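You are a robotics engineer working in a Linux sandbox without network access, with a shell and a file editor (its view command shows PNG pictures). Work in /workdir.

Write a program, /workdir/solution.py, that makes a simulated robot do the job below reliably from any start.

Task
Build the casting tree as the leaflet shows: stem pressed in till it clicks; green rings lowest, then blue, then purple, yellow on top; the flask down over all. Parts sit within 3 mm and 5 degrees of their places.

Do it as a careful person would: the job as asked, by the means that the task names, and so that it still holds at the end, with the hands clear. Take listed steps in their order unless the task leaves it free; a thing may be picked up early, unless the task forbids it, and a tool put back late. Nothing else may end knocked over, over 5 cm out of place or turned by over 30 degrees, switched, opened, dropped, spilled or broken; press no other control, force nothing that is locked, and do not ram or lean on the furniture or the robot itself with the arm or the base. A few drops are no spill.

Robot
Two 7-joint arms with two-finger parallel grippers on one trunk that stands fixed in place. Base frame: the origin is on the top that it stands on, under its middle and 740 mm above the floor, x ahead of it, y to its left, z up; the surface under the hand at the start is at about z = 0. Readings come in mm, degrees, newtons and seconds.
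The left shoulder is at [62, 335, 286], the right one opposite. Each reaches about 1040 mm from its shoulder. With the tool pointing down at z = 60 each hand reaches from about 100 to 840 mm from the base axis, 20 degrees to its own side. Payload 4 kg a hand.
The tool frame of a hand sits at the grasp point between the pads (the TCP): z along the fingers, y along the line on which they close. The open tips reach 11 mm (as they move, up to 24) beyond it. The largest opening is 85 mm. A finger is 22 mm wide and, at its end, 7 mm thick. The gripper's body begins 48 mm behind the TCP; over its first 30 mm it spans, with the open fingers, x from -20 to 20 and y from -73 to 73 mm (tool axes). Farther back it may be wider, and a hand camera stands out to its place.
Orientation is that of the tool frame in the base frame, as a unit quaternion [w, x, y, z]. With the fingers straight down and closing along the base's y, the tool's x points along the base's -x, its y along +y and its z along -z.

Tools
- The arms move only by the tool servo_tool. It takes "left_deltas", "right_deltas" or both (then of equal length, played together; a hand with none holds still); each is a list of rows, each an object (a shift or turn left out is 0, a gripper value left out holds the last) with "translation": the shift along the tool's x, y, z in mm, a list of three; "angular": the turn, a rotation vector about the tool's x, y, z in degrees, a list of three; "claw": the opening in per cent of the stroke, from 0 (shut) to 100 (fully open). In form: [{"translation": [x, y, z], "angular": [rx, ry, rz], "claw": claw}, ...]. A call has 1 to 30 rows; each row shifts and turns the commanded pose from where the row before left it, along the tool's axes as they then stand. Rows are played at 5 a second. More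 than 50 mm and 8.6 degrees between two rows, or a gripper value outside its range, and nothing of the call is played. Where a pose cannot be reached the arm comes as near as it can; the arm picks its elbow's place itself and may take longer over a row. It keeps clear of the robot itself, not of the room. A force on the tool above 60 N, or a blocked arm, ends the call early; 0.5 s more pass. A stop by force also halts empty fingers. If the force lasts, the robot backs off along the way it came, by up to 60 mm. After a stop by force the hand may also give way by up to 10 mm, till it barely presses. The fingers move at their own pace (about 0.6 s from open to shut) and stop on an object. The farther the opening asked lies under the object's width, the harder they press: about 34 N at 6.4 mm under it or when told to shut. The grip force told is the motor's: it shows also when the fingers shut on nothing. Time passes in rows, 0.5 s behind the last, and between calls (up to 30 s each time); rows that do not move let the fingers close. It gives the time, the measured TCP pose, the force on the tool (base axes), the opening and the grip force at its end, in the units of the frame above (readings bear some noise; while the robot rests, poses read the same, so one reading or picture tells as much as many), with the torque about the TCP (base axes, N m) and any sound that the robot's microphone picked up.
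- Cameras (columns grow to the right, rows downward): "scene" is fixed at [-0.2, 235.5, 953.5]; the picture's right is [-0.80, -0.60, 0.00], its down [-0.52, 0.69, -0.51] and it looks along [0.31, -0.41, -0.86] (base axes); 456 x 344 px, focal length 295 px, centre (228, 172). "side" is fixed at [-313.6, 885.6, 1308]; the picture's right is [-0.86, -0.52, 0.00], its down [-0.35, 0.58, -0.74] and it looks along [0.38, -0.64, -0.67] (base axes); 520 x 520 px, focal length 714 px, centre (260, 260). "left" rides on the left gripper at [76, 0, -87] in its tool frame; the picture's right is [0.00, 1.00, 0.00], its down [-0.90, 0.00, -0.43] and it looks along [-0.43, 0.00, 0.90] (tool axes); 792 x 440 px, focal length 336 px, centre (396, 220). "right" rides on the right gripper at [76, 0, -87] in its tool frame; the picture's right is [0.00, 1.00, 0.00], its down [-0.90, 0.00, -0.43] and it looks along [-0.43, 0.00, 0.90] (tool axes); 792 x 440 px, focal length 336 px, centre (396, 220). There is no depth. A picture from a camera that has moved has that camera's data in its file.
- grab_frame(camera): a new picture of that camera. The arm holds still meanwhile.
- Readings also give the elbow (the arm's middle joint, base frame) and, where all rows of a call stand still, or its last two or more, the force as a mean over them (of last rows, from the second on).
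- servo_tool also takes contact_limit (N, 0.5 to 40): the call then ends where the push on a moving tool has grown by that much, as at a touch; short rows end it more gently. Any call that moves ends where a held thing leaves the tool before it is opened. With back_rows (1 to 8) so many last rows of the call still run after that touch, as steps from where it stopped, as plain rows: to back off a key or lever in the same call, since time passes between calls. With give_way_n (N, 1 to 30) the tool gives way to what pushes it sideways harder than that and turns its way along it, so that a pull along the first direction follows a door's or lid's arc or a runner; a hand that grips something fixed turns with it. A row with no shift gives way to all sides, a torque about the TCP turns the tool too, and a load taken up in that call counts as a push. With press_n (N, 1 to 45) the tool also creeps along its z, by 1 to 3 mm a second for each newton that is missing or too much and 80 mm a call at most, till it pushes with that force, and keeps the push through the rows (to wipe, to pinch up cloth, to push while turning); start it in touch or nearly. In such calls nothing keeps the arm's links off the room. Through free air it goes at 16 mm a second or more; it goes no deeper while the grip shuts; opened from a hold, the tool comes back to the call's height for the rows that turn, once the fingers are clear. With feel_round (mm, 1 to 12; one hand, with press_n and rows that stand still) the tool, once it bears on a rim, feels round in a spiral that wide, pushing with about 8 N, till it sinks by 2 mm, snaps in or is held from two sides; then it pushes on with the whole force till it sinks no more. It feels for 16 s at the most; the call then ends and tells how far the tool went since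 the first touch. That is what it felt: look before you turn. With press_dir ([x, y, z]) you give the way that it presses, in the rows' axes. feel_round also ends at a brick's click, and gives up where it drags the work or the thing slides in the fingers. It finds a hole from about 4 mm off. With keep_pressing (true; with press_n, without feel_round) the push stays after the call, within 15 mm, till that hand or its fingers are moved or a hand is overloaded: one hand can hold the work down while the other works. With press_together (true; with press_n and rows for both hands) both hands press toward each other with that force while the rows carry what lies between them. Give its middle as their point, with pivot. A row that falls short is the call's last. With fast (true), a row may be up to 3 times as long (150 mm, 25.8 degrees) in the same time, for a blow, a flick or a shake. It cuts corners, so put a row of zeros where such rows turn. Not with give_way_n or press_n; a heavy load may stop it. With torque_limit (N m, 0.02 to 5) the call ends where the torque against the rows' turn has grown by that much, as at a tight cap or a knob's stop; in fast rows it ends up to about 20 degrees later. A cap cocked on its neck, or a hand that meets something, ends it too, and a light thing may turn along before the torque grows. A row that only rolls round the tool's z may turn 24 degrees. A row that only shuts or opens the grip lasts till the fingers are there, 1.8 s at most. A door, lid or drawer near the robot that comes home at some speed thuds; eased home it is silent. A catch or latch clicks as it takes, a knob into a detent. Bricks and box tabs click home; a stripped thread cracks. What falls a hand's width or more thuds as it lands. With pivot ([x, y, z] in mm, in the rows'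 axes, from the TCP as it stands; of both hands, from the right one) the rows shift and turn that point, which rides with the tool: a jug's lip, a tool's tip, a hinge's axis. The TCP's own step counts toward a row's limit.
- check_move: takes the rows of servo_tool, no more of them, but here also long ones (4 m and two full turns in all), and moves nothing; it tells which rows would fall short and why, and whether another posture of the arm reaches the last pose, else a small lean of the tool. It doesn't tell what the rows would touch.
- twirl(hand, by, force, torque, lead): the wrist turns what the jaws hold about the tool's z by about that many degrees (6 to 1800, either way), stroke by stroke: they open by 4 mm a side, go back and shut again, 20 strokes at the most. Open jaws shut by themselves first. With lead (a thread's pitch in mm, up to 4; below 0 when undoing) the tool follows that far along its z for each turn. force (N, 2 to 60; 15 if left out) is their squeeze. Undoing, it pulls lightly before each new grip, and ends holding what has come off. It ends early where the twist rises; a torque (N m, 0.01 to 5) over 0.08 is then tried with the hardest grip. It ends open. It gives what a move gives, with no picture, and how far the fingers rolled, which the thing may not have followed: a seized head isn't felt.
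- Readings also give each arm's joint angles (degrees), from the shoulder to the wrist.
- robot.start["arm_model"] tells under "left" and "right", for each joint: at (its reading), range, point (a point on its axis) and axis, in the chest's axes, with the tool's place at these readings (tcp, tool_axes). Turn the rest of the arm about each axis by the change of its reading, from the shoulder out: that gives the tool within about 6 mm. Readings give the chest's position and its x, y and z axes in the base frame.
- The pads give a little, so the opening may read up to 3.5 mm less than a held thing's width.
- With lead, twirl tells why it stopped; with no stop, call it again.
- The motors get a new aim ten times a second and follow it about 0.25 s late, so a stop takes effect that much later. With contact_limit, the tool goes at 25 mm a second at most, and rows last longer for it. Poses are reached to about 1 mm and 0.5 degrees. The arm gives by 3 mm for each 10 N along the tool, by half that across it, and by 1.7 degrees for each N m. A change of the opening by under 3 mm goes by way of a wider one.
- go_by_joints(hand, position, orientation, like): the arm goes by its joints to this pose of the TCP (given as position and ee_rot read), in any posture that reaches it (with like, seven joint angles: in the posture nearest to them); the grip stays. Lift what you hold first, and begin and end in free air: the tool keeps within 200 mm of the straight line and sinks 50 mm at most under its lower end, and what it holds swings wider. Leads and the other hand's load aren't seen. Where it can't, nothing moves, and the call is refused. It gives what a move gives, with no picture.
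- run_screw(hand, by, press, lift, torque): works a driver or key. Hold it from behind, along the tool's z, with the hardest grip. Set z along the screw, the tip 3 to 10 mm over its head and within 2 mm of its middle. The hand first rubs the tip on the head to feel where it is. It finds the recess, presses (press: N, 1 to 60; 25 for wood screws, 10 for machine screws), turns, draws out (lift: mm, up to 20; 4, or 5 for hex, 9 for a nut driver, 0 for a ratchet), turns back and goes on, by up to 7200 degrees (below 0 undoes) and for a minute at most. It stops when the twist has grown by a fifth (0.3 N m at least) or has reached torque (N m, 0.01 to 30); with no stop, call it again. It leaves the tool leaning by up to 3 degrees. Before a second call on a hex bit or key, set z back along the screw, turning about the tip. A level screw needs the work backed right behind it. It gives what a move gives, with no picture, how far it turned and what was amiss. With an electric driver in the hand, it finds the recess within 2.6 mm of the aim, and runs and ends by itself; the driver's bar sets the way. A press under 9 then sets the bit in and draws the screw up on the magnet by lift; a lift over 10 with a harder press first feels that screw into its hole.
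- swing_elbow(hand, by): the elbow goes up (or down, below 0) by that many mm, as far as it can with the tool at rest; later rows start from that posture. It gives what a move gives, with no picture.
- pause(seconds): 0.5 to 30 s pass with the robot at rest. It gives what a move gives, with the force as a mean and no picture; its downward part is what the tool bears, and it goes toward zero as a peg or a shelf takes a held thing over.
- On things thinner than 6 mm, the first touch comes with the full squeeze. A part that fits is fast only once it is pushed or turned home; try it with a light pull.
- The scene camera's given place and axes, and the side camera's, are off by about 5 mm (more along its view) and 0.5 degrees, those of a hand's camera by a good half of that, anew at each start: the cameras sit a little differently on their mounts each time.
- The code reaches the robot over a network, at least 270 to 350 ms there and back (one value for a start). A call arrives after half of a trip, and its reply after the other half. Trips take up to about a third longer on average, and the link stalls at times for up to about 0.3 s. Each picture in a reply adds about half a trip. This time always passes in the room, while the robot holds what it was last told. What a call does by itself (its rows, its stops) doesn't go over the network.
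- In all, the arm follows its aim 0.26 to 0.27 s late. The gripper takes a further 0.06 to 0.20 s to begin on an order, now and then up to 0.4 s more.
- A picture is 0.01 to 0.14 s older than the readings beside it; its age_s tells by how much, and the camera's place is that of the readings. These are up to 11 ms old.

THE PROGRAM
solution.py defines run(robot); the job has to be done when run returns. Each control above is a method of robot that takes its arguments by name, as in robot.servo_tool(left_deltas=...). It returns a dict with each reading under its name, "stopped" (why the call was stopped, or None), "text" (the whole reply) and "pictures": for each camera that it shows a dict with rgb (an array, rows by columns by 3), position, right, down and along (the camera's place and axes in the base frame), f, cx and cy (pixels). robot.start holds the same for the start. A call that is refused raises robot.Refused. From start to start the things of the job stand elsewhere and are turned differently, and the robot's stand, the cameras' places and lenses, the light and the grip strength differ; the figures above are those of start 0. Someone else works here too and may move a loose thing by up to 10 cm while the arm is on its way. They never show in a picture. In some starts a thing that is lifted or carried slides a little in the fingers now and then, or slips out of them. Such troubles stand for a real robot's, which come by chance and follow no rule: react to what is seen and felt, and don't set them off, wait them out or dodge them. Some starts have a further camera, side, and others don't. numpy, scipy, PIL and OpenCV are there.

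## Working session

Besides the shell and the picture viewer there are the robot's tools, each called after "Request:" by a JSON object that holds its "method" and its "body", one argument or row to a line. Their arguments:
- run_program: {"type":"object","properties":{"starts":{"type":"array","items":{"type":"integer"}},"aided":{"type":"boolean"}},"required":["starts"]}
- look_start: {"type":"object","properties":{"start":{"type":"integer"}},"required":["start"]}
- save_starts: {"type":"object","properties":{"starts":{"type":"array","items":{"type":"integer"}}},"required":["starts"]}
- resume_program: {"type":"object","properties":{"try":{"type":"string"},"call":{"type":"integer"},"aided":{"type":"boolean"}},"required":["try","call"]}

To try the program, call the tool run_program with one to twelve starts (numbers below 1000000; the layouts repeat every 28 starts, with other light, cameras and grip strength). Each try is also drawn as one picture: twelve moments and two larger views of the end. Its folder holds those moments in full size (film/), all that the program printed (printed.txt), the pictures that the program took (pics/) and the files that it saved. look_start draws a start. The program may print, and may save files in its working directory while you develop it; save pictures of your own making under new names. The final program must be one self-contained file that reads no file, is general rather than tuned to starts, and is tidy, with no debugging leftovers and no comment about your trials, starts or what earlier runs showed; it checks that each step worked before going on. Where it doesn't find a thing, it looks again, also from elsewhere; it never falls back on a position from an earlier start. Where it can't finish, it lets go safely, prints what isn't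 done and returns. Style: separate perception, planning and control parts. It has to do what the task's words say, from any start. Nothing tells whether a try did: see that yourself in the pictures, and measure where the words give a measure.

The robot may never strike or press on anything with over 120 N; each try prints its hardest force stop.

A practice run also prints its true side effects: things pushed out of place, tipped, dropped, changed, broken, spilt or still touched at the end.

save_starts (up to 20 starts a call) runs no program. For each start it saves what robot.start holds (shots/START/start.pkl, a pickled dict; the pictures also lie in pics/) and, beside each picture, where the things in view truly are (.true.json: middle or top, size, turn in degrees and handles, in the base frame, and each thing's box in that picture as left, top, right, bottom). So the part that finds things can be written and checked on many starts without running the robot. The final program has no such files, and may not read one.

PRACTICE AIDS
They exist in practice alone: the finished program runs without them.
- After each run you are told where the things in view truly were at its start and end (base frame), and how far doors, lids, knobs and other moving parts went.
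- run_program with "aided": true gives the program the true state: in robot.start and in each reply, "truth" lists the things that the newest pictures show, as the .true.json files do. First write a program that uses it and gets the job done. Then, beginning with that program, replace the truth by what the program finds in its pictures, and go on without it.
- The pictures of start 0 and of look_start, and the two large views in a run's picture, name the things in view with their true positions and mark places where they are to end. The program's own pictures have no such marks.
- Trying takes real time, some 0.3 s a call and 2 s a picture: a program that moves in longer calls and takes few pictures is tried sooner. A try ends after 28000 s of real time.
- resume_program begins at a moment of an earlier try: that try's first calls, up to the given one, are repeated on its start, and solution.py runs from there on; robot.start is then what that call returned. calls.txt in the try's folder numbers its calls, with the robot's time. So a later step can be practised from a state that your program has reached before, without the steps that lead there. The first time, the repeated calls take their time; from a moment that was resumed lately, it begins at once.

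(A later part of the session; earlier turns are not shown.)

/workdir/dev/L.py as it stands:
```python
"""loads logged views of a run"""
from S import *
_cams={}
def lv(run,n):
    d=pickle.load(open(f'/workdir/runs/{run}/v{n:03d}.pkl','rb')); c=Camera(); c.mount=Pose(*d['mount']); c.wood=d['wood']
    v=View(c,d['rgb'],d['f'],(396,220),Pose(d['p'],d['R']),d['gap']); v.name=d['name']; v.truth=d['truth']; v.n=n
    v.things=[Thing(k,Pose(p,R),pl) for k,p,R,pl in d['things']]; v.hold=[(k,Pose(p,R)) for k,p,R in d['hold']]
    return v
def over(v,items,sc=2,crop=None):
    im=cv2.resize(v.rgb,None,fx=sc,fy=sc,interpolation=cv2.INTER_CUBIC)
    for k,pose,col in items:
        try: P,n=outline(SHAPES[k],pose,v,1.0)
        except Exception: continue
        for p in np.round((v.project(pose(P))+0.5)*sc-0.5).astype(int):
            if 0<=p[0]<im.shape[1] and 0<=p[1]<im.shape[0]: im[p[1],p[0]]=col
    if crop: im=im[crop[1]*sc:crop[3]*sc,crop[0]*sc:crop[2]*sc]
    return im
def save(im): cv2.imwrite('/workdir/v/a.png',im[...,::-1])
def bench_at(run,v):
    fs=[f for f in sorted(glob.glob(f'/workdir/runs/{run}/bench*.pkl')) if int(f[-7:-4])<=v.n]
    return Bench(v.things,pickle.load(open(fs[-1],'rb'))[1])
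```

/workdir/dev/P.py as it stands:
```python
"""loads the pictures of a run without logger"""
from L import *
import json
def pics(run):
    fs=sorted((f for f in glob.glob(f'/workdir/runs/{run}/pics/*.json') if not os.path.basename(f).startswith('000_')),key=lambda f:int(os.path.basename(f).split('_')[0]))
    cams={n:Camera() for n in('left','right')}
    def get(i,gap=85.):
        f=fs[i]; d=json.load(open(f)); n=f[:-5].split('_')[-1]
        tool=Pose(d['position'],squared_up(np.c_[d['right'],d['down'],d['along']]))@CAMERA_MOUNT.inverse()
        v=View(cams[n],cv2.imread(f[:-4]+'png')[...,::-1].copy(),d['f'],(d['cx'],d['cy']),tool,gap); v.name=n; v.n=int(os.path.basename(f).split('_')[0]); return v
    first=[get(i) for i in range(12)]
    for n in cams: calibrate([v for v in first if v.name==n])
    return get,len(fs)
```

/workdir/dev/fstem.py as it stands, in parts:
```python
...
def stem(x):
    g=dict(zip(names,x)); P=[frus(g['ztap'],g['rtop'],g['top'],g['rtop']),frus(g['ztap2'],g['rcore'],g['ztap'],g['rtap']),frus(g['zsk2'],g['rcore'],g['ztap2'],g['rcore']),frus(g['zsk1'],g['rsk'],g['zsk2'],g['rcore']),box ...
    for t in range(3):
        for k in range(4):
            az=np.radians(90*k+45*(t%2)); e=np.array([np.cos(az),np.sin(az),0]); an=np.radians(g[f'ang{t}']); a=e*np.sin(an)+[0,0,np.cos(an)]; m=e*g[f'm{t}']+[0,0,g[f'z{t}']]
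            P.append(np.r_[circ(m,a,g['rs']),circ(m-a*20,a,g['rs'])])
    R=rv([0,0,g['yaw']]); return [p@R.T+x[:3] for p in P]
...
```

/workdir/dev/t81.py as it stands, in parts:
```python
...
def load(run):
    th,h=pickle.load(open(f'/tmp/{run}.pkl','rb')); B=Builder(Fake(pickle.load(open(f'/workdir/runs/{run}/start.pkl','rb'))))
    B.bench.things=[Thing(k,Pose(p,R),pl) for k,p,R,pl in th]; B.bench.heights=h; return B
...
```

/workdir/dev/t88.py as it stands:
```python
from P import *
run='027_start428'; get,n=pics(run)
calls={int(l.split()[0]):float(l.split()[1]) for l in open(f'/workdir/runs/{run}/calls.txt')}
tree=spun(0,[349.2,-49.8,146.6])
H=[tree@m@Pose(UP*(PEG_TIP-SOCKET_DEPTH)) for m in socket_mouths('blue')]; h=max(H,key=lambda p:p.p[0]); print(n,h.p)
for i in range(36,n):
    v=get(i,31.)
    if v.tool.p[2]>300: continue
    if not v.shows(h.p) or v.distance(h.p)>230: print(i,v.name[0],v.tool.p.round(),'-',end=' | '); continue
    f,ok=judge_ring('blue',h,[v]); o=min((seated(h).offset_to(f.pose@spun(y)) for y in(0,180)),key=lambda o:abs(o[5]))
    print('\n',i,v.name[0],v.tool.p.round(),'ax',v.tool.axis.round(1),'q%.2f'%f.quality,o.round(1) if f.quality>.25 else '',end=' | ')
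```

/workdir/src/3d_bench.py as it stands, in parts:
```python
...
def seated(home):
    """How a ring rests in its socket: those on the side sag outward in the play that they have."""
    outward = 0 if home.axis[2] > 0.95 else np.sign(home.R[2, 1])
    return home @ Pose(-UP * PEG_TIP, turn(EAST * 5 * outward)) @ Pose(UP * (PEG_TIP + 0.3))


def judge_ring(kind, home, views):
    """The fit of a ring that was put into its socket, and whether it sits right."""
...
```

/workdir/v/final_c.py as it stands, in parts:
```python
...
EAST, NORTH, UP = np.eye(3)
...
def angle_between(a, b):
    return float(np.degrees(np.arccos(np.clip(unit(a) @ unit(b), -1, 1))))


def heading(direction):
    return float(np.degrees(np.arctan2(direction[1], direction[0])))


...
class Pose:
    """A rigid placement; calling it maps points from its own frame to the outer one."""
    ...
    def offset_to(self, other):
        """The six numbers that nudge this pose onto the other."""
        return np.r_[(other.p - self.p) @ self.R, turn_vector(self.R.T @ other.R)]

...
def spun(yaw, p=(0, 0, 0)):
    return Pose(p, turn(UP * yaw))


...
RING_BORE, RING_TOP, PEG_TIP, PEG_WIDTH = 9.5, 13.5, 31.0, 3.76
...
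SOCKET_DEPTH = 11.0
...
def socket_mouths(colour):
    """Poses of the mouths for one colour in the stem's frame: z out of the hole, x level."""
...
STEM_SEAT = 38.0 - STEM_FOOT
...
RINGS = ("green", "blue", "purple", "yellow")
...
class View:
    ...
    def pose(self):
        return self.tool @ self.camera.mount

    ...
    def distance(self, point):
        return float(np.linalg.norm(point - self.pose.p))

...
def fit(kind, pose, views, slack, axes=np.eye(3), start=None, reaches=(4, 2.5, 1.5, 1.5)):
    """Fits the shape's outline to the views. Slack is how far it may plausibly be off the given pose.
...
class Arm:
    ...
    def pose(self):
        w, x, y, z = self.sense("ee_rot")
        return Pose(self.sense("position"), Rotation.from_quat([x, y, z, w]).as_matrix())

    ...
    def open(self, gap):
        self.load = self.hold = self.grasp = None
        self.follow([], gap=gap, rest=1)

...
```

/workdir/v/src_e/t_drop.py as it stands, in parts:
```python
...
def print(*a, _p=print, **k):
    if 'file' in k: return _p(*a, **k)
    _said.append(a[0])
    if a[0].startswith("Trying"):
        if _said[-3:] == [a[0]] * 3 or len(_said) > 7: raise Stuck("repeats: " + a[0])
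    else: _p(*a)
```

```bash
cd /workdir/dev; export OMP_NUM_THREADS=1 OPENBLAS_NUM_THREADS=1; timeout 560 python3 t88.py 2>&1 | cut -c1-330
```

```text
134 [378.17 -49.8  119.39]

 36 l [315. -49. 211.] ax [ 0.3  0.  -1. ] q0.00  | 
 37 l [364. -78. 211.] ax [-0.1  0.2 -1. ] q0.00  | 
 38 l [365. -20. 211.] ax [-0.1 -0.2 -1. ] q0.00  | 39 l [322. 112.  91.] - | 40 l [305. 115.  73.] - | 
 41 l [348.   2. 156.] ax [ 0.  -0.3 -0.9] q0.00  | 
 42 l [347.  -2. 176.] ax [ 0.  -0.3 -0.9] q0.00  | 43 l [332. 247.  86.] - | 44 l [308. 244.  72.] - | 
 45 l [397. -48. 157.] ax [-0.1 -0.  -1. ] q0.43 [  2.9 -10.5   0.2 -15.8  16.8  88.6] | 
 46 l [382. -48. 180.] ax [-0.1  0.  -1. ] q0.84 [ 1.3  0.8 -1.7 -0.6  0.4  0.5] | 47 l [320. 199.  93.] - | 48 l [302. 200.  76.] - | 
 49 l [293. -49. 157.] ax [ 0.3  0.  -0.9] q0.89 [ 1.   0.6 -1.5 -0.7  0.1  0.3] | 
 50 l [297. -50. 178.] ax [ 0.3  0.  -0.9] q0.89 [ 1.4  1.4 -1.4 -2.5  0.1  0.6] | 51 l [332. 161.  86.] - | 52 l [308. 159.  72.] - | 
 53 l [347. -96. 157.] ax [ 0.   0.1 -1. ] q0.88 [ 1.2  1.3 -1.5 -1.4  0.   1.7] | 
 54 l [348. -83. 180.] ax [ 0.   0.1 -1. ] q0.89 [ 1.2  1.3 -1.4 -1.6  0.1  2.3] | 55 l [ 205. -177.   93.] - | 56 l [ 192. -187.   74.] - | 
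 57 l [311. -85. 182.] ax [ 0.2  0.2 -0.9] q0.88 [ 1.1  1.5 -1.4 -2.6 -0.6  1.3] | 
 58 l [315. -82. 204.] ax [ 0.2  0.2 -0.9] q0.87 [ 1.4  1.2 -1.2 -1.3  0.4  2. ] | 59 r [ 276. -293.   87.] - | 60 r [ 255. -301.   74.] - | 
 61 r [314. -16. 186.] ax [ 0.1 -0.1 -1. ] q0.88 [ 0.1  1.3 -0.6 -0.9  0.   1.7] | 
 62 r [310.  -7. 184.] ax [ 0.4 -0.6 -0.7] q0.59 [-0.6  0.9  0.6 -1.2 -0.5  1.6] | 
 63 r [309.   5. 196.] ax [ 0.3 -0.6 -0.7] q0.65 [-0.9  0.9  0.5 -1.  -0.9  2.4] | 64 r [ 254. -249.   89.] - | 65 r [ 233. -261.   73.] - | 
 66 r [383. -84. 185.] ax [-0.1  0.1 -1. ] q0.88 [ 0.3  0.8 -0.7 -0.9  0.   2. ] | 
 67 r [376. -78. 209.] ax [-0.1  0.1 -1. ] q0.84 [ 0.3  0.7 -0.9 -0.8  0.   2.7] | 68 r [ 236. -218.   87.] - | 69 r [ 214. -226.   73.] - | 
 70 r [383. -16. 183.] ax [-0.1 -0.1 -1. ] q0.82 [ 0.1  0.7 -0.7 -0.5  0.1  2.4] | 
 71 r [376. -23. 206.] ax [-0.1 -0.1 -1. ] q0.83 [ 0.5  0.5 -0.9 -1.  -0.   4.2] | 72 r [216.  -0.  67.] - | 73 r [228.  -2.  56.] - | 
 74 r [348. -70. 200.] ax [ 0.   0.9 -0.4] q0.84 [ 0.9  1.8  0.1 -0.5 -0.1  4.3] | 
 75 r [ 348. -111.  192.] ax [ 0.   0.9 -0.4] q0.71 [0.6 1.8 0.  0.2 0.8 3.9] | 
 76 r [315. -50. 211.] ax [ 0.3  0.  -1. ] q0.28 [ 0.6 -0.2  0.   0.1 -0.3 -0.7] | 
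 77 r [350. -84. 212.] ax [-0.   0.3 -1. ] q0.46 [ 0.5  1.1 -0.4 -1.5  0.2  3.2] | 
 78 r [383. -50. 212.] ax [-0.3  0.  -1. ] q0.96 [ 0.2  1.6 -0.2 -0.6 -0.   5.4] | 
 79 r [349. -16. 211.] ax [ 0.  -0.3 -1. ] q0.34 [-0.5  0.8 -0.4 -0.9 -0.5  4.9] | 
 92 l [315. -48. 212.] ax [ 0.3  0.  -1. ] q0.28 [ 1.2 -0.2 -0.9  0.6 -0.5  0.3] | 
 93 l [349. -82. 211.] ax [ 0.   0.3 -1. ] q0.34 [ 0.8  1.8 -1.  -0.5 -0.2  3.1] | 
 94 l [382. -49. 211.] ax [-0.3  0.  -1. ] q0.94 [ 1.1  2.  -0.3  0.1  0.2  5. ] | 
 95 l [348. -15. 211.] ax [ 0.  -0.3 -1. ] q0.27 [ 0.4  0.5 -1.2 -0.7  0.2  2.7] | 
 108 r [316. -51. 212.] ax [ 0.3  0.  -1. ] q0.29 [ 0.4 -0.  -0.   0.1  0.1 -0. ] | 
 109 r [348. -84. 211.] ax [ 0.   0.3 -1. ] q0.44 [ 0.6  1.1 -0.4 -0.9 -0.4  3.7] | 
 110 r [383. -50. 211.] ax [-0.3  0.  -1. ] q0.89 [ 0.   1.8 -0.3 -0.5  0.9  4.5] | 
 111 r [349. -16. 212.] ax [-0.  -0.3 -1. ] q0.34 [-0.3  0.8 -0.4 -0.6 -0.2  5.2] | 
 124 l [314. -48. 210.] ax [ 0.3  0.  -1. ] q0.24  | 
 125 l [348. -83. 211.] ax [-0.   0.3 -1. ] q0.38 [ 0.9  1.8 -1.1 -0.9 -0.   3.1] | 
 126 l [382. -49. 211.] ax [-0.3  0.  -1. ] q0.93 [ 0.9  2.1 -0.3 -0.  -0.4  4.6] | 
 127 l [349. -15. 211.] ax [ 0.  -0.3 -1. ] q0.32 [ 0.4  0.6 -1.5 -1.2  0.9  2.7] | 
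 128 l [417. -84. 192.] ax [-0. -0. -1.] q0.96 [ 0.9  1.4 -0.1 -0.9 -0.8  4.5] | 
 129 l [415. -82. 177.] ax [-0. -0. -1.] q0.95 [ 1.1  1.8 -0.2 -0.1  0.   4.6] | 131 l [347.   1. 281.] - | 
 132 l [347.   1. 209.] ax [-0. -0. -1.] q0.00  | 
 133 l [347.   3. 223.] ax [-0. -0. -1.] q0.31 [ 1.4  1.5 -1.3  0.7 -0.4  2.5] | 
```

```bash
cd /workdir/dev; export OMP_NUM_THREADS=1 OPENBLAS_NUM_THREADS=1; nproc; cat > t90.py <<'E'
"""final offsets of all rings, from the four checking views; and each ring's spin right after it was put in"""
from P import *
import sys
run=sys.argv[1]; get,n=pics(run)
V=[get(i,85.) for i in range(n)]
def ring_of(v):
    return abs(v.distance(v.pose.p+v.pose.axis*200)-200)<1
# look-at points of the tree views
at=np.array([v.pose.p+200*v.pose.axis for v in V]); idx=[i for i in range(n) if abs(at[i,2]-125)<3]
c=np.median(at[idx],0); idx=[i for i in idx if np.linalg.norm(at[i]-c)<5]
first=idx[:3]; last=idx[-4:]
st=max((fit('stem',spun(y,[c[0],c[1],STEM_SEAT]),[V[i] for i in first],np.array([3,3,2,1,1,3])) for y in (0,)),key=lambda f:f.quality)
out=[f"{run} q{st.quality:.2f} yaw{heading(st.pose.R[:,0]):.1f} tilt{angle_between(st.pose.axis,UP):.1f}"]
for k in RINGS:
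    row=[]
    for m in socket_mouths(k):
        h=st.pose@m@Pose(UP*(PEG_TIP-SOCKET_DEPTH))
        f,ok=judge_ring(k,h,[V[i] for i in last]); o=min((seated(h).offset_to(f.pose@spun(y)) for y in(0,180)),key=lambda o:abs(o[5]))
        row.append(f"{o[5]:+.1f}/{o[4]:+.1f}")
    out.append(k[0]+' '+' '.join(row))
print(' | '.join(out))
E
ls ../runs | grep -E "^02[78]" | grep -v -E "422|435" | xargs -P 4 -n 1 python3 t90.py 2>&1 | sort
```

```text
1
  ret = um.true_divide(
  ret = um.true_divide(
  return _methods._mean(a, axis=axis, dtype=dtype,
  return _methods._mean(a, axis=axis, dtype=dtype,
numpy/_core/_methods.py:136: RuntimeWarning: invalid value encountered in divide
numpy/_core/_methods.py:136: RuntimeWarning: invalid value encountered in divide
numpy/_core/fromnumeric.py:3860: RuntimeWarning: Mean of empty slice.
numpy/_core/fromnumeric.py:3860: RuntimeWarning: Mean of empty slice.
027_start427 q0.87 yaw0.4 tilt0.2 | g +0.2/-2.7 -2.2/+2.2 -2.3/-0.0 -1.4/+0.8 | b +0.5/-0.5 +0.1/-0.8 +0.5/+1.0 +2.8/-0.7 | p +0.1/-1.6 -0.1/+0.2 -0.6/-1.9 -0.5/+0.7 | y +0.4/+0.5
027_start428 q0.51 yaw0.5 tilt0.1 | g -0.2/-1.6 -1.1/+2.0 -1.1/-3.3 -0.4/+2.5 | b +0.6/+0.9 +3.7/+1.8 -1.1/-0.9 +1.7/+0.5 | p -0.4/-2.0 -0.1/-0.4 -0.2/-1.4 -0.2/+0.3 | y -1.3/+0.2
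027_start429 q0.87 yaw-0.4 tilt0.1 | g -0.3/-2.1 -2.0/+1.4 +1.0/-1.6 +0.4/+3.8 | b +0.6/-0.6 -0.3/+0.3 -1.1/+1.1 +0.6/+1.1 | p +0.4/-0.7 -0.1/+1.2 +0.5/-1.1 +0.5/+1.0 | y -2.7/+0.3
027_start430 q0.62 yaw-0.3 tilt0.1 | g +0.5/-2.4 +0.3/+4.4 -0.8/-3.1 -0.7/+0.7 | b +0.9/-0.6 -1.8/+1.2 +0.7/+0.1 +0.2/+0.5 | p -0.2/-1.2 +0.8/+1.0 -0.3/-1.3 +0.2/-0.3 | y -1.6/-0.1
027_start432 q0.87 yaw0.3 tilt0.1 | g +0.3/+2.1 -0.2/+0.8 -1.2/+0.9 +1.8/+0.9 | b +0.1/+0.2 -2.4/+1.1 -1.1/+0.3 +0.8/-0.3 | p +0.2/+1.5 +0.3/-1.2 +0.6/+1.0 -0.4/-0.9 | y -0.2/+0.1
027_start433 q0.84 yaw-0.6 tilt0.1 | g +0.7/+0.2 +1.0/+1.6 -1.1/+0.6 -1.2/-2.6 | b +6.2/-1.5 +0.4/+0.2 -1.5/-0.0 +0.3/+0.3 | p +0.1/+1.3 +0.8/-1.3 -0.7/+0.5 -0.9/-1.8 | y +0.4/+0.6
027_start434 q0.00 yaw0.0 tilt0.0 | g +0.0/+0.0 +0.0/+0.0 +0.0/+0.0 +0.0/+0.0 | b +0.0/+0.0 +0.0/+0.0 +0.0/+0.0 +0.0/+0.0 | p +0.0/+0.0 +0.0/+0.0 +0.0/+0.0 +0.0/+0.0 | y +0.0/+0.0
027_start436 q0.88 yaw-0.3 tilt0.3 | g +0.0/+0.0 +0.0/+0.0 +0.0/+0.0 +0.0/+0.0 | b +0.0/+0.0 +0.0/+0.0 +0.0/+0.0 +0.0/+0.0 | p +0.0/+0.0 +0.0/+0.0 +0.0/+0.0 +0.0/+0.0 | y +0.0/+0.0
027_start437 q0.82 yaw-0.7 tilt0.1 | g +1.1/+1.0 +0.2/-0.8 +0.6/+0.4 +2.1/-0.1 | b +0.6/+0.4 -2.0/+0.3 +1.9/-0.9 -1.0/+0.4 | p +0.4/+1.6 +0.8/-0.8 +0.1/+1.6 +0.0/-0.5 | y +1.1/-0.2
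027_start438 q0.58 yaw0.6 tilt0.2 | g -0.3/-1.6 -0.1/-0.1 -1.3/+0.9 +1.1/-3.9 | b +1.4/-0.2 +0.1/-0.9 +0.5/-1.0 +4.1/-0.7 | p -0.4/+0.9 -0.1/-1.9 +0.0/+0.8 -0.7/-1.6 | y -0.1/-0.3
028_start448 q0.66 yaw-0.8 tilt0.0 | g +0.4/-0.6 +0.5/+3.0 +0.3/+1.8 +0.8/+1.8 | b +0.3/+0.6 +1.3/-0.8 -1.4/-0.8 +2.6/+0.5 | p +0.2/-1.1 +0.4/+1.5 -0.2/-0.5 -0.2/+1.3 | y -1.6/+0.2
028_start449 q0.86 yaw-0.1 tilt0.1 | g +0.0/+1.7 -0.2/-2.3 -1.4/+0.1 -0.2/-0.4 | b +1.3/-0.2 +1.6/-0.9 +0.2/-0.8 -0.7/-0.3 | p +0.3/+0.9 -0.0/-1.0 -0.2/+1.1 -0.3/-1.6 | y -0.9/-0.3
028_start450 q0.80 yaw0.2 tilt0.1 | g +1.9/-0.5 -1.0/-2.5 -0.3/-1.5 +0.5/+0.5 | b +2.1/-1.3 +0.1/-0.0 -1.3/-0.2 +1.0/+1.3 | p +0.1/+0.9 -0.2/-0.0 +0.4/+1.6 -0.2/-0.9 | y +1.3/+1.3
028_start451 q0.52 yaw-0.2 tilt0.2 | g +1.1/+0.2 -0.4/+1.5 -1.2/-0.6 +0.6/+3.3 | b -0.4/-0.4 +0.9/-0.0 +1.2/+0.5 +0.3/-0.5 | p +0.2/-0.0 +0.4/+1.5 +0.2/-0.9 +0.3/+1.0 | y +0.7/-0.6
028_start452 q0.71 yaw0.6 tilt0.1 | g +0.4/+2.1 +0.8/+1.7 -1.3/+1.3 +1.4/+0.3 | b +6.1/+0.4 -0.1/-0.9 +8.6/-0.1 +2.7/+0.3 | p -0.8/+1.8 -0.2/-0.4 -0.5/+1.0 +0.6/-1.0 | y +0.6/+0.8
028_start453 q0.84 yaw1.6 tilt0.1 | g -0.0/-0.7 -2.1/+1.8 -0.1/-0.9 -0.7/+3.1 | b +0.0/-1.8 +0.0/-0.2 +0.1/-0.8 -2.1/-0.3 | p +0.1/-1.3 -0.0/+1.0 -0.1/-0.8 -0.4/+1.3 | y +1.3/-0.1
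028_start454 q0.74 yaw-0.3 tilt0.1 | g +0.0/-1.0 +0.6/+5.0 -1.1/-3.4 +1.6/+3.0 | b +1.0/+0.3 +0.7/-0.7 +1.4/+1.0 -0.0/+0.0 | p -0.3/-1.1 +0.7/+1.2 -0.3/-1.2 +0.4/+0.6 | y +1.6/-1.8
028_start463 q0.86 yaw0.4 tilt0.0 | g -0.5/-4.5 -0.4/+2.1 -0.4/-1.7 -1.2/+2.0 | b +0.4/+0.4 -1.2/-0.2 +2.1/-0.6 +1.5/-0.1 | p -0.6/-1.3 -1.0/+1.5 +0.1/-1.9 -0.1/+0.9 | y -1.2/+4.1
028_start467 q0.00 yaw0.0 tilt0.0 | g +0.0/+0.0 +0.0/+0.0 +0.0/+0.0 +0.0/+0.0 | b +0.0/+0.0 +0.0/+0.0 +0.0/+0.0 +0.0/+0.0 | p +0.0/+0.0 +0.0/+0.0 +0.0/+0.0 +0.0/+0.0 | y +0.0/+0.0
028_start468 q0.00 yaw0.0 tilt0.0 | g +0.0/+0.0 -28.1/-11.0 +0.0/+0.0 +0.0/+0.0 | b +0.0/+0.0 +0.5/-21.3 -0.7/-0.8 -24.5/+16.5 | p +0.0/+0.0 +14.2/+8.4 +50.5/+15.9 +0.0/+0.0 | y +0.0/+0.0
028_start469 q0.60 yaw0.8 tilt0.1 | g +1.0/+2.8 +1.3/+3.3 +1.9/+1.4 +0.9/-5.0 | b -1.8/+0.4 +0.6/+0.1 +3.1/-1.2 +3.4/-0.1 | p +0.1/-0.4 -0.0/-0.5 +0.1/+1.0 -0.5/-1.1 | y +2.2/-0.1
028_start471 q0.00 yaw0.0 tilt0.0 | g +0.0/+0.0 +0.0/+0.0 -14.6/-20.8 +0.0/+0.0 | b +0.0/+0.0 +0.0/+0.0 -36.2/-25.5 +0.0/+0.0 | p +0.0/+0.0 -82.9/-17.0 -17.0/-7.7 +0.0/+0.0 | y +0.0/+0.0
```

```bash
cd /workdir/dev; export OMP_NUM_THREADS=1 OPENBLAS_NUM_THREADS=1; cat > t91.py <<'E'
import glob,pickle,numpy as np,os,collections
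N={'signet ring pattern':'g','plain band pattern':'b','claw ring pattern':'p','crest ring pattern':'y'}
first=collections.defaultdict(list); last=collections.defaultdict(list); steps=collections.defaultdict(list); shown=0
for run in sorted(glob.glob('/workdir/runs/01[5-9]_*')+glob.glob('/workdir/runs/02[0-6]_*')):
    fs=sorted(glob.glob(run+'/v[0-9]*.pkl'))
    if not fs: continue
    tr=collections.defaultdict(list); stem=None
    for f in fs:
        d=pickle.load(open(f,'rb'))
        if not d.get('truth'): break
        for t in d['truth']:
            if t['name']=='wax stem' and abs(t['centre'][2]-96)<2: stem=t
        if stem is None: continue
        for t in d['truth']:
            k=N.get(t['name'])
            if not k or k=='y': continue
            r=np.subtract(t['centre'],stem['centre']); z={'g':86,'b':112.5,'p':140}[k]
            if abs(t['centre'][2]-z)<1.6 and 21<np.hypot(*r[:2])<27 and 43<t['tilt']<49:
                az=int(round(np.degrees(np.arctan2(r[1],r[0]))/45))%8
                tr[k,az].append((t['yaw']-stem['yaw']+22.5)%45-22.5)
    for (k,az),ys in tr.items():
        if len(ys)>4: first[k].append(ys[0]); last[k].append(ys[-1]); steps[k].append(ys[-1]-ys[0])
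    if tr and shown<5:
        shown+=1; print(run[14:])
        for (k,az),ys in tr.items():
            if k=='b': print('  ',k,az,''.join('%+d'%y for y in ys))
for k in first: print(k,len(first[k]),'first',np.unique(first[k],return_counts=True),'\n   last',np.unique(last[k],return_counts=True),'\n   sd',np.std(first[k]).round(2),np.std(last[k]).round(2),np.std(steps[k]).round(2))
E
python3 t91.py
```

```text
016_start0
   b 2 +1+1+1+1+1+1+1+1+1+1+1+1+1+1+1+1+2
   b 4 +0+0+0+0+1+1+2+2+2+2+4+4+4+4+6
   b 0 +0+0+0+0-1-1-1-1-1-1-1-1-1
   b 6 +1+1+1+1+1+1+2+2+2+2+2
016_start2
   b 2 -1-1-1-1-1-1-1-1-1-1-1-1-1-1-1-1-1-1-3-3-3-3-3-3-3-3-3-4-4-4-4-4-4-4-4-1-1-1-1-1-1-1-1-1-1-1-1-1-1-1-1-1+11+11+11+11+11+11+11+11+11+11+11+11+11+11+11+11+11+11+11+11+11+11+11-1-1-1-1-1-1-2-2-2-2-2-2-2-2-2-2-2-3-3-4-4-4-4-4-4-4-4-4-4-4-4-4+9+9+10+10+10+11+11+11+11+11+11+11+11+11+11+11+11+11+11+11+11+11+11+11+11+11+11+11+11+11+11+11+11+11+11+11+11+11+11+11+11
   b 4 +0+0+0+0+0+0+0+0+0+0+0+0+0+0+0+0+0+0+0+0+0+0+0+0+0+0+0+0+0+0+0+0+0+0+0+0+0+0+0+0+0+0+0+0+0+0+0+0+0+1-10-10-10-10-10-10-10-10-10-10-10-10-10-10-10-10-10-10-10-10-10-10-10-10-10-10-10-1-1-1-1-1-1-1-1-1-1-1-1-1-1-1-1-1-1-1-1-1-1-1-1-1-1-9-9-9-9-9-9-9-9-9-9-9-9-9-9-9-9-9-9-9-9-9-9-9-9-9-9-1-1-1-1-1-1-1-1-1-1-1-1-1
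   b 0 +0+0+0+0-1-1-1-1-1-1-1-1-1-1-1-1-1-1-1-1-1-1-1-1-1-1-1-1-1-1-1-2-2-2-2-2-2-2-2-2-2-2-2-2-2-2-2-2-2-2-2-2-2-2-2-2-2-2-2-2-2-2-2-2-2-2-2-2-2-2-2-2-2-3-3-3-3-4-4-5-5-5-6-6-7-7-7-7-7-7-1-1-1-1-1-1-1-1-1-1-1-1-1-1-1-1-1-1-1-1-1-1-1-1-1-1-1-1-1-1-1-1-1-1-1-1-1-1-1-1-1-1-1-1-1-1-1-1-1-1-1-1-1-1
   b 6 -1-1-1-1-1-1-1-1-1-1-2-2-2-2-2-2-2-2-2-2-2-2-2-2-2-2-2-3-3-3-3-3-3-3-3-3-3-3-3-3-3-3-3-3-3-3-4-4-4-4-4-4-4-4-4-4-4-4-4-4-4-4-4-4-4-4-4-4-4-5-5-5-5-5-5-7-10-10-10-10-1-1-1-1-1-1-1-1-1-1-1-1-1-1-1-1-1-1-1-1-1-2-2-2-2-2-2-2-2-2-2-2-2-2-2-2-2-2-2-2-2-2-2-2-2-2-2-2-2-3-3-3-3-3-3-3-3-3-3-3-3-3
016_start3
   b 4 +0+0+0+0+0+0+0-1-1-1-1-1-1-1-1-1-1-2-2-2-2-2-2-2-2-2-2-2-2-2-3-3-4-4-4-4-4-4-4-5-5+0+0+0+0+0+0+0+0+0+0+0+0+0+0+0+0+0+0+0+0+0-1-1-1-1-1-1-1-1-1-1-1-1-1-1-1-1-1-1-1-1-1-1-1-1-1-1-1-1-1-1-1-1-1-1-1-1-1-1-1-1-1-1-1-1-1-2-2-2-2-2-2-2-2-2-2-2-2-2-2-2-2-2-2-2-2-2-2-2-2-3-3-4-4-4-4-4-4+0+0+0+0+0+0+0+0+0+0+0+0+0+0+0+0+0+0+0+1+1+2+2+2+2+2+2+2+2+2+2+2+2+2+2+2+2+2+2+2+2+2+3+3+8+8+8+8+8+8+8+8+8+8+8+8+8+9+9+9+9+9+10+10+10+11+11+11+11+11+11+11+11+11+11+11+11+11+11+11+11+11+11+11+11+11+11+11+11+11+11+11+11+11+11+11+11+11+11+11+11+11+11+11+11+11+11+11+11+11+11+11+11+11+11+11+11+11+11+11+11+11+11+11+11+11+11+11+11+11+11+11+11+11+11+11+11+11+10+10+11+11+11+11+11+11+11+11+11+11+11+11+11+11+11+11+11+11+11+11+11+11+11+11+11+11+11+11+11+11+11+11+11+11+11+11+11+11+11+11+11+11+11+11+11+10+10+10+10+10+10+10+10+10+10+10+10+10+10+10+10+10+10+10+10+10+10+10+10+10+10+10+10+10+10+10+10+10+10+10+11+11+11+11+11+11+11+6+6+6+6+6+6+6+6+6+6+6+6+6+6+6+6+6+6+6+6+6+6+6+6+6+6+6+6+6+6+6+6+5+5+5+5+5+5+6+6+6+6+6+6+6+6+6+6+6+6+6+6+6+6+6+6+6+6+6+6+6+6+6+6+6+6+7+7+7+7+7+8+8+8+8+8+8+8+8+8+8+8+8+8+8+8+8+8+8+8+8+8+10+10+11+11+11+11+11+11+11+11+11+11+11+11+11+11+11+11+11+11+11+10+10+10+10+10+10+10+10+10+10+10+10+10+10+10+10+10+10+10+10+10+10+10+10+10+11+11+11+11+11+11+11+11+11+11+11+11+11+11+11+11+11+11+11+11+11+11+11+11+11+11+11+11+11+11+11+11+11+11+11+11+11+11+11+11+11+11+11+11+11+11+11+11+11+11+11+11+11+11+11+11+11+11+11+11+11+11+11+11+11+11+11+11+11+11+11+11+11+11+11+11+11+11+11+11+11+11+11+11+11+11+11+11+11+11+11+11+11+11+11+11+11+11+11+11+11+11+11+11+11+11+11+11+11+11+11+11+11+11+11+11+11+11+11+11+11+11+11+11
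   b 0 +1+1+1+1+1+1+1+1+1+2+2+2+2+2+2+2+2+3+3+3+3+4+4+4+4+4+5+5+5+6+6+6+6+6+6+0+0+0+0+0+0+0+0+0+0+0+0+0+0+0+0+10+10+10+10+10+10+10+10+11+9+9+9+9+9+9+9+9+9+9+9+9+9+9+9+9+9+9+10+10+10+10+0+0+0+0+0+0+0+0+0+0+0+0+0+0+0+0+0+0+0+0+0+0+0+0+0+0+0+0+0+0+0+0+0+0+0+0+0+0+0+0-1-1-1-1-1-1-1-1+0+0-1-1-1-1-1-1-1-1-1-1-1-1-1-1-1-1-1-1-1-1-1-2-2-2-2-2-2-2-2-2-2-2-2-2-2-2-2-2-2-2-2-2-2-2-2-2-2-2-2-2-2-2-2-2-2-2-2-2-2-2-3-9-9-9-9-9-9-9-9-9-9-9-9-9-9-9-9-9-9-9-9-9-9-9-9-9-9-9-9-9-9-9-9-9-9-9-10-10-10-10-10-10-10-10-10-10-10-9-9-9-9-9-9-9-9-9-9-9-9-9-9-9-9-9-9-9-9-9-9-9-9-10-10-10-10-10-10-10-10-10-10-10-10-10-10-10-10-10-10-10-10-10-10-10-10-10-10-10-10-10-10-10-10-10-10-10-10-10-10-10-10-10-10-10-10-10-10-10-10-10-10-10-10-10-10-10-10-10-10-10-10-10-10-10-10-10-10-10-10-10-10-10-10-10-10-10-10-10-10-10-10-10-10-10-10-10-10-10-10-10-10-10-10-10-10-10-10-10-10-10-10-10-10-10-10-10-10-10-10-10-10-10-10-10-10-10-10-10-10-10-10-10-10-10-10-10-10-10-10-10-10-10-10-10-10-10-10-10-10-10-10-10-10-10-10-10-10-10-10-10-10-10-10-10-10-10-10-10-10-10-10-10-10-10-10-10-10-10-10-10-10-10-10-10-10-10-10-10-10-10-10-10-10-10-10-10-10-10-10-10-10-10-10-10-10-10-10-10-10-10-10-10-10-10-10-10-10-10-10-10-10-10-10-10-10-10-10-10-10-10-10-10-10-10-10-10-10-10-10-10-10-10-10-10-10-10-10-10-10-10-10-10-10-10-10-10-10-10-10-10-10-10-10-10-10-10-10-10-10-10-10-10-10-10-10-10-10-10-10-10-10-10-10-10-10-10-10-10-10-10-10-10-10-10-10-10-10-10-10-10-10-10-10-10-10-10-10-10-10-10-10-10-10-10-10-10-10-10-10-10-10-10-10-10-10-10-10-10-10-10-10-10-10-10-10-10-10-10-10-10-10-10-10-10-10
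   b 2 +1+1+1+1+1+1+1+1+1+1+1+1+1+1+1+1+1+1+1+1+1+1+1+0+0+0+0+0+0+0+0+0+0+0+0+0+0+0+0+0+0+0+0+0+0+0+0+0+0-4-4-4-4-5-5-5-5-6-8-8-8-8-8-8-8-8-8-8-8-8-8-8-8-8-8-8-8+1+1+1+1+1+1+1+1+1+1+1+1+1+1+1+1+1+1+1+1+1+1+1+1+1+1+1+1+1+1+1+1+1+1+1+1+1+1+1+1+1+1+1+1+1+1+1+1+1+1+1+1+1+1+1+1+1+1+1+1+1+1+1+1+1+1+1+1+1+1+1+1+1+1+1+1+1+1+1+1+1+1+1+1+1+1+1+1+1+1+1+1+1+1+1+1+1+1+1+1+1+1+1+1+1+1+1+1+1+1+1+1+1+1+1+1+1+1+1+1+1+1+1+1+1+1+1+1+1+1+1+1+1+1+1+1+1+1+1+1+1+1+1+1+1+1+1+1+1+1+1+1+1+1+1+1+1+1+1+1+1+1+1+1+1+1+1+1+1+1+1+1+1+1+1+1+1+1+1+1+1+1+1+1+1+1+1+1+1+1+1+1+1+1+1+1+1+1+1+1+1+1+1+1+1+1+1+1+1+1+1+1+1+1+1+1+1+1+1+1+1+1+1+1+1+1+1+1+1+1+1+1+1+1+1+1+1+1+1+1+1+1+1+1+1+1+1+1+1+1+1+1+1+1+1+1+1+1+1+1+1+1+1+1+1+1+1+1+1+1+1+1+1+1+1+1+1+1+1+1+1+1+1+1+1+1+1+1+1+1+1+1+1+1+1+1+1+1+1+1+1+1+1+1+1+1+1+1+1+1+1+1+1+1+1+1+1+1+1+1+1+1+1+1+1+1+1+1+1+1+1+1+1+1+1+1+1+1+1+1+0+0+0+0+0+0+0+0+0+0+0+0+0+0+0+0+0+0+0+0+0+0+0+0+0+0+0+0-1-1-1-1-1-1-1-1-1-1-1-1-1-1-1-1-1-1-1-2-2-2-2-2-2-2-2-2-2-2-2-2-2-2-2-2-2-2-2-2-2+1+1+1+1+1+1+1+1+1+1+1+1+1+1+1+1+1+1+1+1+1+3+3+3+3+3+3+3+3+3+3+3+3+3+3+3+3+3+3+3+3+3+3+3+3+3+3+3+3+3+3+3+3+3+3+3+3+3+3+3+3+3+3+3+3+3+3+3+3+3+3+3+3+3+3+3+3+3+3+3+3+3+3+3+3+3+3+3+3+3+3+3+3+3+3+3+3+3+3+3+3+3+3+3+3+3+3+3+4+4+4+4+4+4+4+4+5+5+5+5+5
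   b 6 +0+0+0+0+0+0+0+0+0+0+0+0+0+0+0+0+0+0+0+0+0+0+0+0+0+0+0+0+0+0+0+0+0+0+0+0+0+0+0+0+0+0+0+0+0+0+0+0+0+0+0+0+0+0+0+0+0+0+0+0+0+0+0+0+0+0+0+0+0+0+0+0+0+0+0+0+0+0+0+0+0+0+0+0+0+0+0+0+0+0+0+0+0-2-2-2-2-2-2-4-4-4-4-4-4-4-4-4-4-4-4-4-4-4-4-4-4-4-4-4-4-4+0+0+0+0+0+0+1+1+1+1+1+1+1+1+1+1+1+1+1+1+1+0+0+0+0+0+0-6-6-7-7-7-7-7-7-7-7-7-7-7-7-7-7-7-7-7-7-7-7-7+0+0+0+0+0+0+0+0+0+0+0+0+0+0+0+0+0-1-1+11+11+11+11+11+11+11+11+11+11+11+11+11+11+11+11+11+11+11+11+11+11+11+10+10+10+10+10+10+10+10+10+10+10+10+10+10+10+10+10+10+10+10+10+10+10+10+10+9+9+9+9+9+9+9+9+9+9+9+9+9+9+9+9+9+9+9+9+9+9+9+9+9+9+9+11+11+12+12+12+12+12+12+12+12+12+12+12+12+12+12+12+12+12+12+12+12+12+12+12+12+12+12+12+12+12+12+12+12+12+12+12+12+12+12+12+8+8+8+8+8+9-7-7-8-8-8-8-8-8-8-8-8-8-8-8-8-8-8-8-8-8-8-8-8-8-8-8-8-8-8-8-8-8-8-8-8-8-8-8-8-8-8-8-8-8-8-8-8-8-8-8-8-8-8-8-8-8-8-8-8-8-8-8-8-8-8-8-8-8-8-8-8-8-8-8-8-9-9-9-9-9-9-8-8-8-8-8-8-8-8-8-8-8-8-8-8-8-8-8-8-8-8-8-8-8-8-8-8-8-8-8-8-8-8-8-8-8-8-8-8-8-8-8-8-8-8-8-8-8-8-8-8-8-8-8-9-9-9-9-9-9-9-9-9-9-9-9-9-9-9-8-9-9-9-9-8-8-8-8-8-8-8-8-8-8-8-8-8-8-8-8-8-8-8-8-8-8-8-8-9-9-9-9-9-9-9-9-9-9-9-9-9-9-9-9-9-9-9-9-9-7-7-9-9-9-9-9-9-9-9-9-9-9-9-9-9-9-9-9-9-9-9-9-9-9-9-9-9-9-8-8-8-8-8-8-8-8-8-8-8-8-8-8-8-8-8-8-8-8-8-8-8-8-8-8-8-8-8-8-8-8-8-8-7-7-8-8-8-8-8-8-8-8-8-8-8-8-8-8-8-8-8-8-8-8-8-8-8-8-8-8-8-8-8-8-8-8-8-9-9-9-9-9-9-9
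016_start7
   b 0 +0+0+0+0+0+0+0+0+0+0+0+0+0+0+0+0+0+0+0+0+0+0+0+0+0+0+0+0+0+0+0
   b 4 -1-1-1-1-1-1-1-1-1-1-1-1-1-1-1-1-1-1-1-1-1-1-1-1-1-1-1
   b 6 +0+0+0+0+0+0+0+0+0+0+0+0+0+0+0+0+0+0+0+0+0+0+0
   b 2 +0+0+0+0+0+0+0+0+0+0+0+0+0+0+0+0+0+0+0+0
018_start0
   b 4 +0+0+1+1+1+1+1+2+2+2+2+2+2+2+4+4+4+4+5+5+5+5+10+10+10+10+10+10+10+10+10+10+10+10+10+10+10+10+10+10+10+10+10+10+0+0+0+0+0+0+0+0+0+0+0
   b 6 -1-1-1-1-1-1-1-1-1-1-1-1-1-1-1-1-1-1-1-1-1-1-1-1-1-1-1-1-1-1-1-1-1-1-1-1-1-1-1-1-1-1-1-1-1-1-1-1-1-1-1-1-1-1-1
   b 2 +0+0+0+0+0+0+0+0+0+0+0+0+0+0+0+0+0+0+0+0+0+0+0+0+0+0+0+0+0+0+0+0+0+0+0+0+0+0+0+0+0+0+1+1+1+1+1+1+1+1+1+1+1
   b 0 -1-1-1-1-1-1-1-1-1-1-1-1-1-1-1-1-1-1-1-1-1-1-1-1-1-1-1-1-1-1-1-1-1-1-1-1-1-1-1-2-2-2-2-2-2-2-2-2-2-2
g 167 first (array([-1.,  0.,  1.]), array([ 33, 103,  31])) 
   last (array([-2., -1.,  0.,  1.,  2.,  3.]), array([27, 28, 41, 12, 56,  3])) 
   sd 0.62 1.52 1.37
b 146 first (array([-2., -1.,  0.,  1.,  2.]), array([ 1, 35, 81, 27,  2])) 
   last (array([-11., -10.,  -9.,  -3.,  -2.,  -1.,   0.,   1.,   2.,   3.,   5.,
         6.,  10.,  11.]), array([ 1,  2,  2,  3,  8, 29, 48, 30, 13,  2,  2,  1,  2,  3])) 
   sd 0.71 3.0 2.9
p 121 first (array([-2., -1.,  0.,  1.]), array([ 1, 18, 83, 19])) 
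   last (array([-2., -1.,  0.,  1.,  2.,  3.]), array([ 2, 45, 35, 37,  1,  1])) 
   sd 0.58 0.92 0.84
```

```bash
cd /workdir/dev; export OMP_NUM_THREADS=1 OPENBLAS_NUM_THREADS=1; cat > t92.py <<'E'
import glob,pickle,numpy as np,os,collections,re
rows=[]
for run in sorted(glob.glob('/workdir/runs/01[5-9]_*')+glob.glob('/workdir/runs/02[0-6]_*')):
    fs=sorted(glob.glob(run+'/v[0-9]*.pkl'),key=lambda f:int(os.path.basename(f)[1:-4]))
    if not fs or not pickle.load(open(fs[0],'rb')).get('truth'): continue
    calls=[l.split() for l in open(run+'/calls.txt')]
    gt=[float(c[1]) for c in calls if 'grab_frame' in ' '.join(c[:4])]
    if len(gt)!=len(fs): print('skip',run,len(gt),len(fs)); continue
    pushes=[float(l[1:l.index(']')].split()[0]) for l in open(run+'/log.txt') if 'push left' in l]
    shuts=[float(l[1:l.index(']')].split()[0]) for l in open(run+'/log.txt') if ' shut ' in l]
    prev={}; stem=None
    for f,t in zip(fs,gt):
        d=pickle.load(open(f,'rb'))
        for x in d['truth']:
            if x['name']=='wax stem' and abs(x['centre'][2]-96)<2: stem=x
        if stem is None: continue
        neartree=np.hypot(*(d['p'][:2]-stem['centre'][:2]))<70 and d['p'][2]<190
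        for x in d['truth']:
            if x['name']!='plain band pattern': continue
            r=np.subtract(x['centre'],stem['centre'])
            if abs(x['centre'][2]-112.5)<1.6 and 21<np.hypot(*r[:2])<27 and 43<x['tilt']<49:
                az=int(round(np.degrees(np.arctan2(r[1],r[0]))/45))%8; y=(x['yaw']-stem['yaw']+22.5)%45-22.5
                if az in prev:
                    t0,y0=prev[az]
                    if t-t0<150: rows.append((t-t0,y0,y-y0,sum(t0<p<=t for p in pushes),sum(t0<p<=t for p in shuts),neartree,run[14:],t,az))
                prev[az]=t,y
pickle.dump(rows,open('drift.pkl','wb'))
A=np.array([r[:6] for r in rows],float)
for lo,hi in((0,0),(1,1),(2,3),(4,8)):
  for name,m in(('push',A[:,3]>0),('shut,no push',(A[:,3]==0)&(A[:,4]>0)),('neither',(A[:,3]==0)&(A[:,4]==0))):
    k=m&(abs(A[:,1])>=lo)&(abs(A[:,1])<=hi); g=A[k,2]*np.where(A[k,1]==0,np.sign(A[k,2]),np.sign(A[k,1])); ok=g>-1.5
    print(lo,hi,name,'n',k.sum(),'time %.0f'%A[k,0].sum(),'moved',(g[ok]!=0).sum(),'sum out %.0f'%g[ok].sum())
E
python3 t92.py; head -5 ../runs/025_start140/calls.txt | cut -c1-200
```

```text
skip /workdir/runs/016_start0 63 51
skip /workdir/runs/016_start2 196 187
skip /workdir/runs/016_start3 675 668
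skip /workdir/runs/016_start7 75 69
skip /workdir/runs/018_start0 101 92
skip /workdir/runs/018_start1 84 75
skip /workdir/runs/018_start13 90 85
skip /workdir/runs/018_start14 108 97
skip /workdir/runs/018_start18 146 133
skip /workdir/runs/018_start23 120 107
skip /workdir/runs/018_start3 94 89
skip /workdir/runs/018_start4 108 96
skip /workdir/runs/018_start5 105 94
skip /workdir/runs/018_start6 156 143
skip /workdir/runs/018_start7 156 146
skip /workdir/runs/018_start9 132 116
skip /workdir/runs/021_start114 97 78
skip /workdir/runs/021_start120 107 91
skip /workdir/runs/021_start122 106 95
skip /workdir/runs/021_start123 244 164
skip /workdir/runs/021_start124 83 64
skip /workdir/runs/021_start127 120 104
skip /workdir/runs/021_start128 100 85
skip /workdir/runs/021_start129 97 79
skip /workdir/runs/021_start131 88 70
skip /workdir/runs/021_start132 81 72
skip /workdir/runs/021_start133 96 78
skip /workdir/runs/021_start9 91 71
skip /workdir/runs/022_start136 320 312
skip /workdir/runs/022_start137 340 339
skip /workdir/runs/022_start138 261 240
skip /workdir/runs/026_start146 260 215
0 0 push n 77 time 1760 moved 10 sum out 10
0 0 shut,no push n 124 time 2614 moved 1 sum out 1
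0 0 neither n 1239 time 14254 moved 0 sum out 0
1 1 push n 50 time 1159 moved 9 sum out 7
1 1 shut,no push n 86 time 1779 moved 6 sum out 2
1 1 neither n 892 time 10122 moved 0 sum out 0
2 3 push n 35 time 765 moved 9 sum out 11
2 3 shut,no push n 48 time 991 moved 3 sum out 3
2 3 neither n 356 time 4217 moved 1 sum out 9
4 8 push n 12 time 409 moved 4 sum out 7
4 8 shut,no push n 7 time 149 moved 2 sum out 6
4 8 neither n 61 time 794 moved 0 sum out 0
1 0.2 s check_move
2 7.1 s servo_tool
3 10.1 s servo_tool
4 11.4 s pause
5 11.8 s check_move
```

```bash
cd /workdir/dev; python3 - <<'E'
import pickle,re
rows=pickle.load(open('drift.pkl','rb'))
for r in rows:
    if r[2]!=0 and r[3]==0 and abs(r[2])<15:
        L=[l for l in open(f'/workdir/runs/{r[6]}/log.txt') if l.startswith('[') and r[7]-r[0]<float(l[1:l.index(']')].split()[0])<=r[7]+.1]
        print(r[6],'t',r[7],'dt %.0f'%r[0],'az',r[8],r[1],'%+d'%r[2],'neartree',r[5],'|',' '.join(l[l.index(']')+1:].split()[0]+(':'+l.split()[l.split().index('held')+1] if ' held' in l else '') for l in L), [re.findall(r'CHOOSE (\w+ \[.*?\])',l)[0] for l in open(f'/workdir/runs/{r[6]}/log.txt') if 'CHOOSE' in l and float(l[1:l.index(']')].split()[0])<r[7]][-1])
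print()
for r in rows:
    if r[2]!=0 and r[3]>0 and abs(r[2])<15:
        L=[l for l in open(f'/workdir/runs/{r[6]}/log.txt') if l.startswith('[') and r[7]-r[0]<float(l[1:l.index(']')].split()[0])<=r[7]+.1 and 'push left' in l]
        print(r[6][4:],r[7],'az',r[8],r[1],'%+d'%r[2],[re.findall(r'CHOOSE (\w+)',l)[0] for l in open(f'/workdir/runs/{r[6]}/log.txt') if 'CHOOSE' in l and float(l[1:l.index(']')].split()[0])<r[7]][-1],[l.split('left')[1].split()[0] for l in L],end=' ; ')
E
```

```text
024_start140 t 1500.5 dt 20 az 4 -1.0 -1 neartree False | creep shut held:116 blue [ 349. -150.  174.]
024_start152 t 1135.0 dt 19 az 2 -1.0 +1 neartree False | creep shut held:76 blue [ 349. -150.  174.]
024_start152 t 1405.3 dt 32 az 4 -2.0 -9 neartree False | DROPPED TROUBLE blue [287.  -6.  18.]
024_start162 t 1480.6 dt 19 az 0 1.0 +1 neartree False | creep shut held:105 blue [ 349. -100.  174.]
025_start140 t 1909.7 dt 22 az 6 -1.0 +1 neartree False | creep shut held:132 blue [ 349. -150.  174.]
025_start149 t 2359.3 dt 19 az 0 4.0 +4 neartree True | creep shut held:160 blue [269. -50. 119.]
025_start149 t 2429.3 dt 18 az 6 2.0 +1 neartree True | creep shut held:165 blue [329. -50. 119.]
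025_start149 t 2484.3 dt 19 az 2 3.0 +1 neartree True | creep shut held:169 purple [321. -29. 146.]
025_start149 t 2665.4 dt 19 az 0 1.0 +1 neartree True | creep shut held:182 blue [298. -20. 119.]
025_start149 t 2665.4 dt 19 az 4 2.0 +1 neartree True | creep shut held:182 blue [298. -20. 119.]
025_start149 t 2786.9 dt 20 az 0 4.0 +2 neartree True | creep shut held:190 blue [269. -50. 119.]
025_start162 t 2403.0 dt 22 az 4 0.0 -1 neartree False | creep shut held:168 blue [ 349. -100.  174.]
025_start162 t 3840.2 dt 23 az 6 1.0 +1 neartree True | creep shut held:278 blue [319. -99. 119.]

start149 1685.2 az 4 0.0 +1 purple ['-0.0'] ; start149 1685.2 az 0 1.0 +1 purple ['-0.0'] ; start149 1981.1 az 0 2.0 +1 purple ['-0.2'] ; start152 1171.8 az 4 -1.0 -1 blue ['-0.0'] ; start140 1888.2 az 0 0.0 -1 blue ['-0.2'] ; start140 1949.5 az 0 -1.0 +1 purple ['-0.7'] ; start140 2423.8 az 0 0.0 +1 yellow ['-0.5'] ; start149 1355.9 az 0 0.0 +1 purple ['0.1'] ; start149 1355.9 az 4 0.0 +1 purple ['0.1'] ; start149 1584.4 az 4 1.0 +1 purple ['-0.4'] ; start149 1584.4 az 6 1.0 +1 purple ['-0.4'] ; start149 1670.0 az 0 1.0 +1 purple ['-0.4'] ; start149 1670.0 az 4 2.0 +1 purple ['-0.4'] ; start149 1914.6 az 4 3.0 +1 purple ['-0.4'] ; start149 2197.5 az 0 2.0 +2 yellow ['0.2'] ; start149 2197.5 az 4 4.0 +2 yellow ['0.2'] ; start149 2281.3 az 4 6.0 +2 yellow ['-0.2'] ; start149 2281.3 az 2 2.0 +1 yellow ['-0.2'] ; start149 2385.5 az 0 8.0 +2 blue ['-0.2'] ; start149 2385.5 az 4 8.0 -8 blue ['-0.2'] ; start149 2459.2 az 0 10.0 -9 purple ['-0.3'] ; start149 2521.6 az 4 0.0 +1 purple ['-0.4'] ; start149 2626.7 az 4 1.0 +1 blue ['-0.2'] ; start149 2626.7 az 6 3.0 -3 blue ['-0.2'] ; start149 2694.5 az 0 2.0 +2 blue ['0.3'] ; start149 2694.5 az 4 3.0 +1 blue ['0.3'] ; start149 2694.5 az 2 4.0 -4 blue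 ['0.3'] ; start149 2816.7 az 0 6.0 +1 blue ['0.1'] ; start149 2816.7 az 4 4.0 -4 blue ['0.1'] ; start149 2816.7 az 2 0.0 +1 blue ['0.1'] ; start149 2936.1 az 0 7.0 -7 blue ['8.6', '0.9'] ; start149 2936.1 az 4 0.0 +1 blue ['0.9'] ; start162 3075.5 az 4 -1.0 -1 flask ['-0.6'] ; start162 3644.6 az 4 -2.0 -1 yellow ['0.1'] ; start162 3747.7 az 2 0.0 -1 purple ['-0.6'] ; start162 3747.7 az 0 0.0 +1 purple ['-0.6'] ; start162 3747.7 az 4 -3.0 -1 purple ['-0.6'] ; start162 3866.9 az 0 1.0 +1 blue ['-0.7'] ; start162 3866.9 az 4 -4.0 +6 blue ['-0.7'] ; 
```

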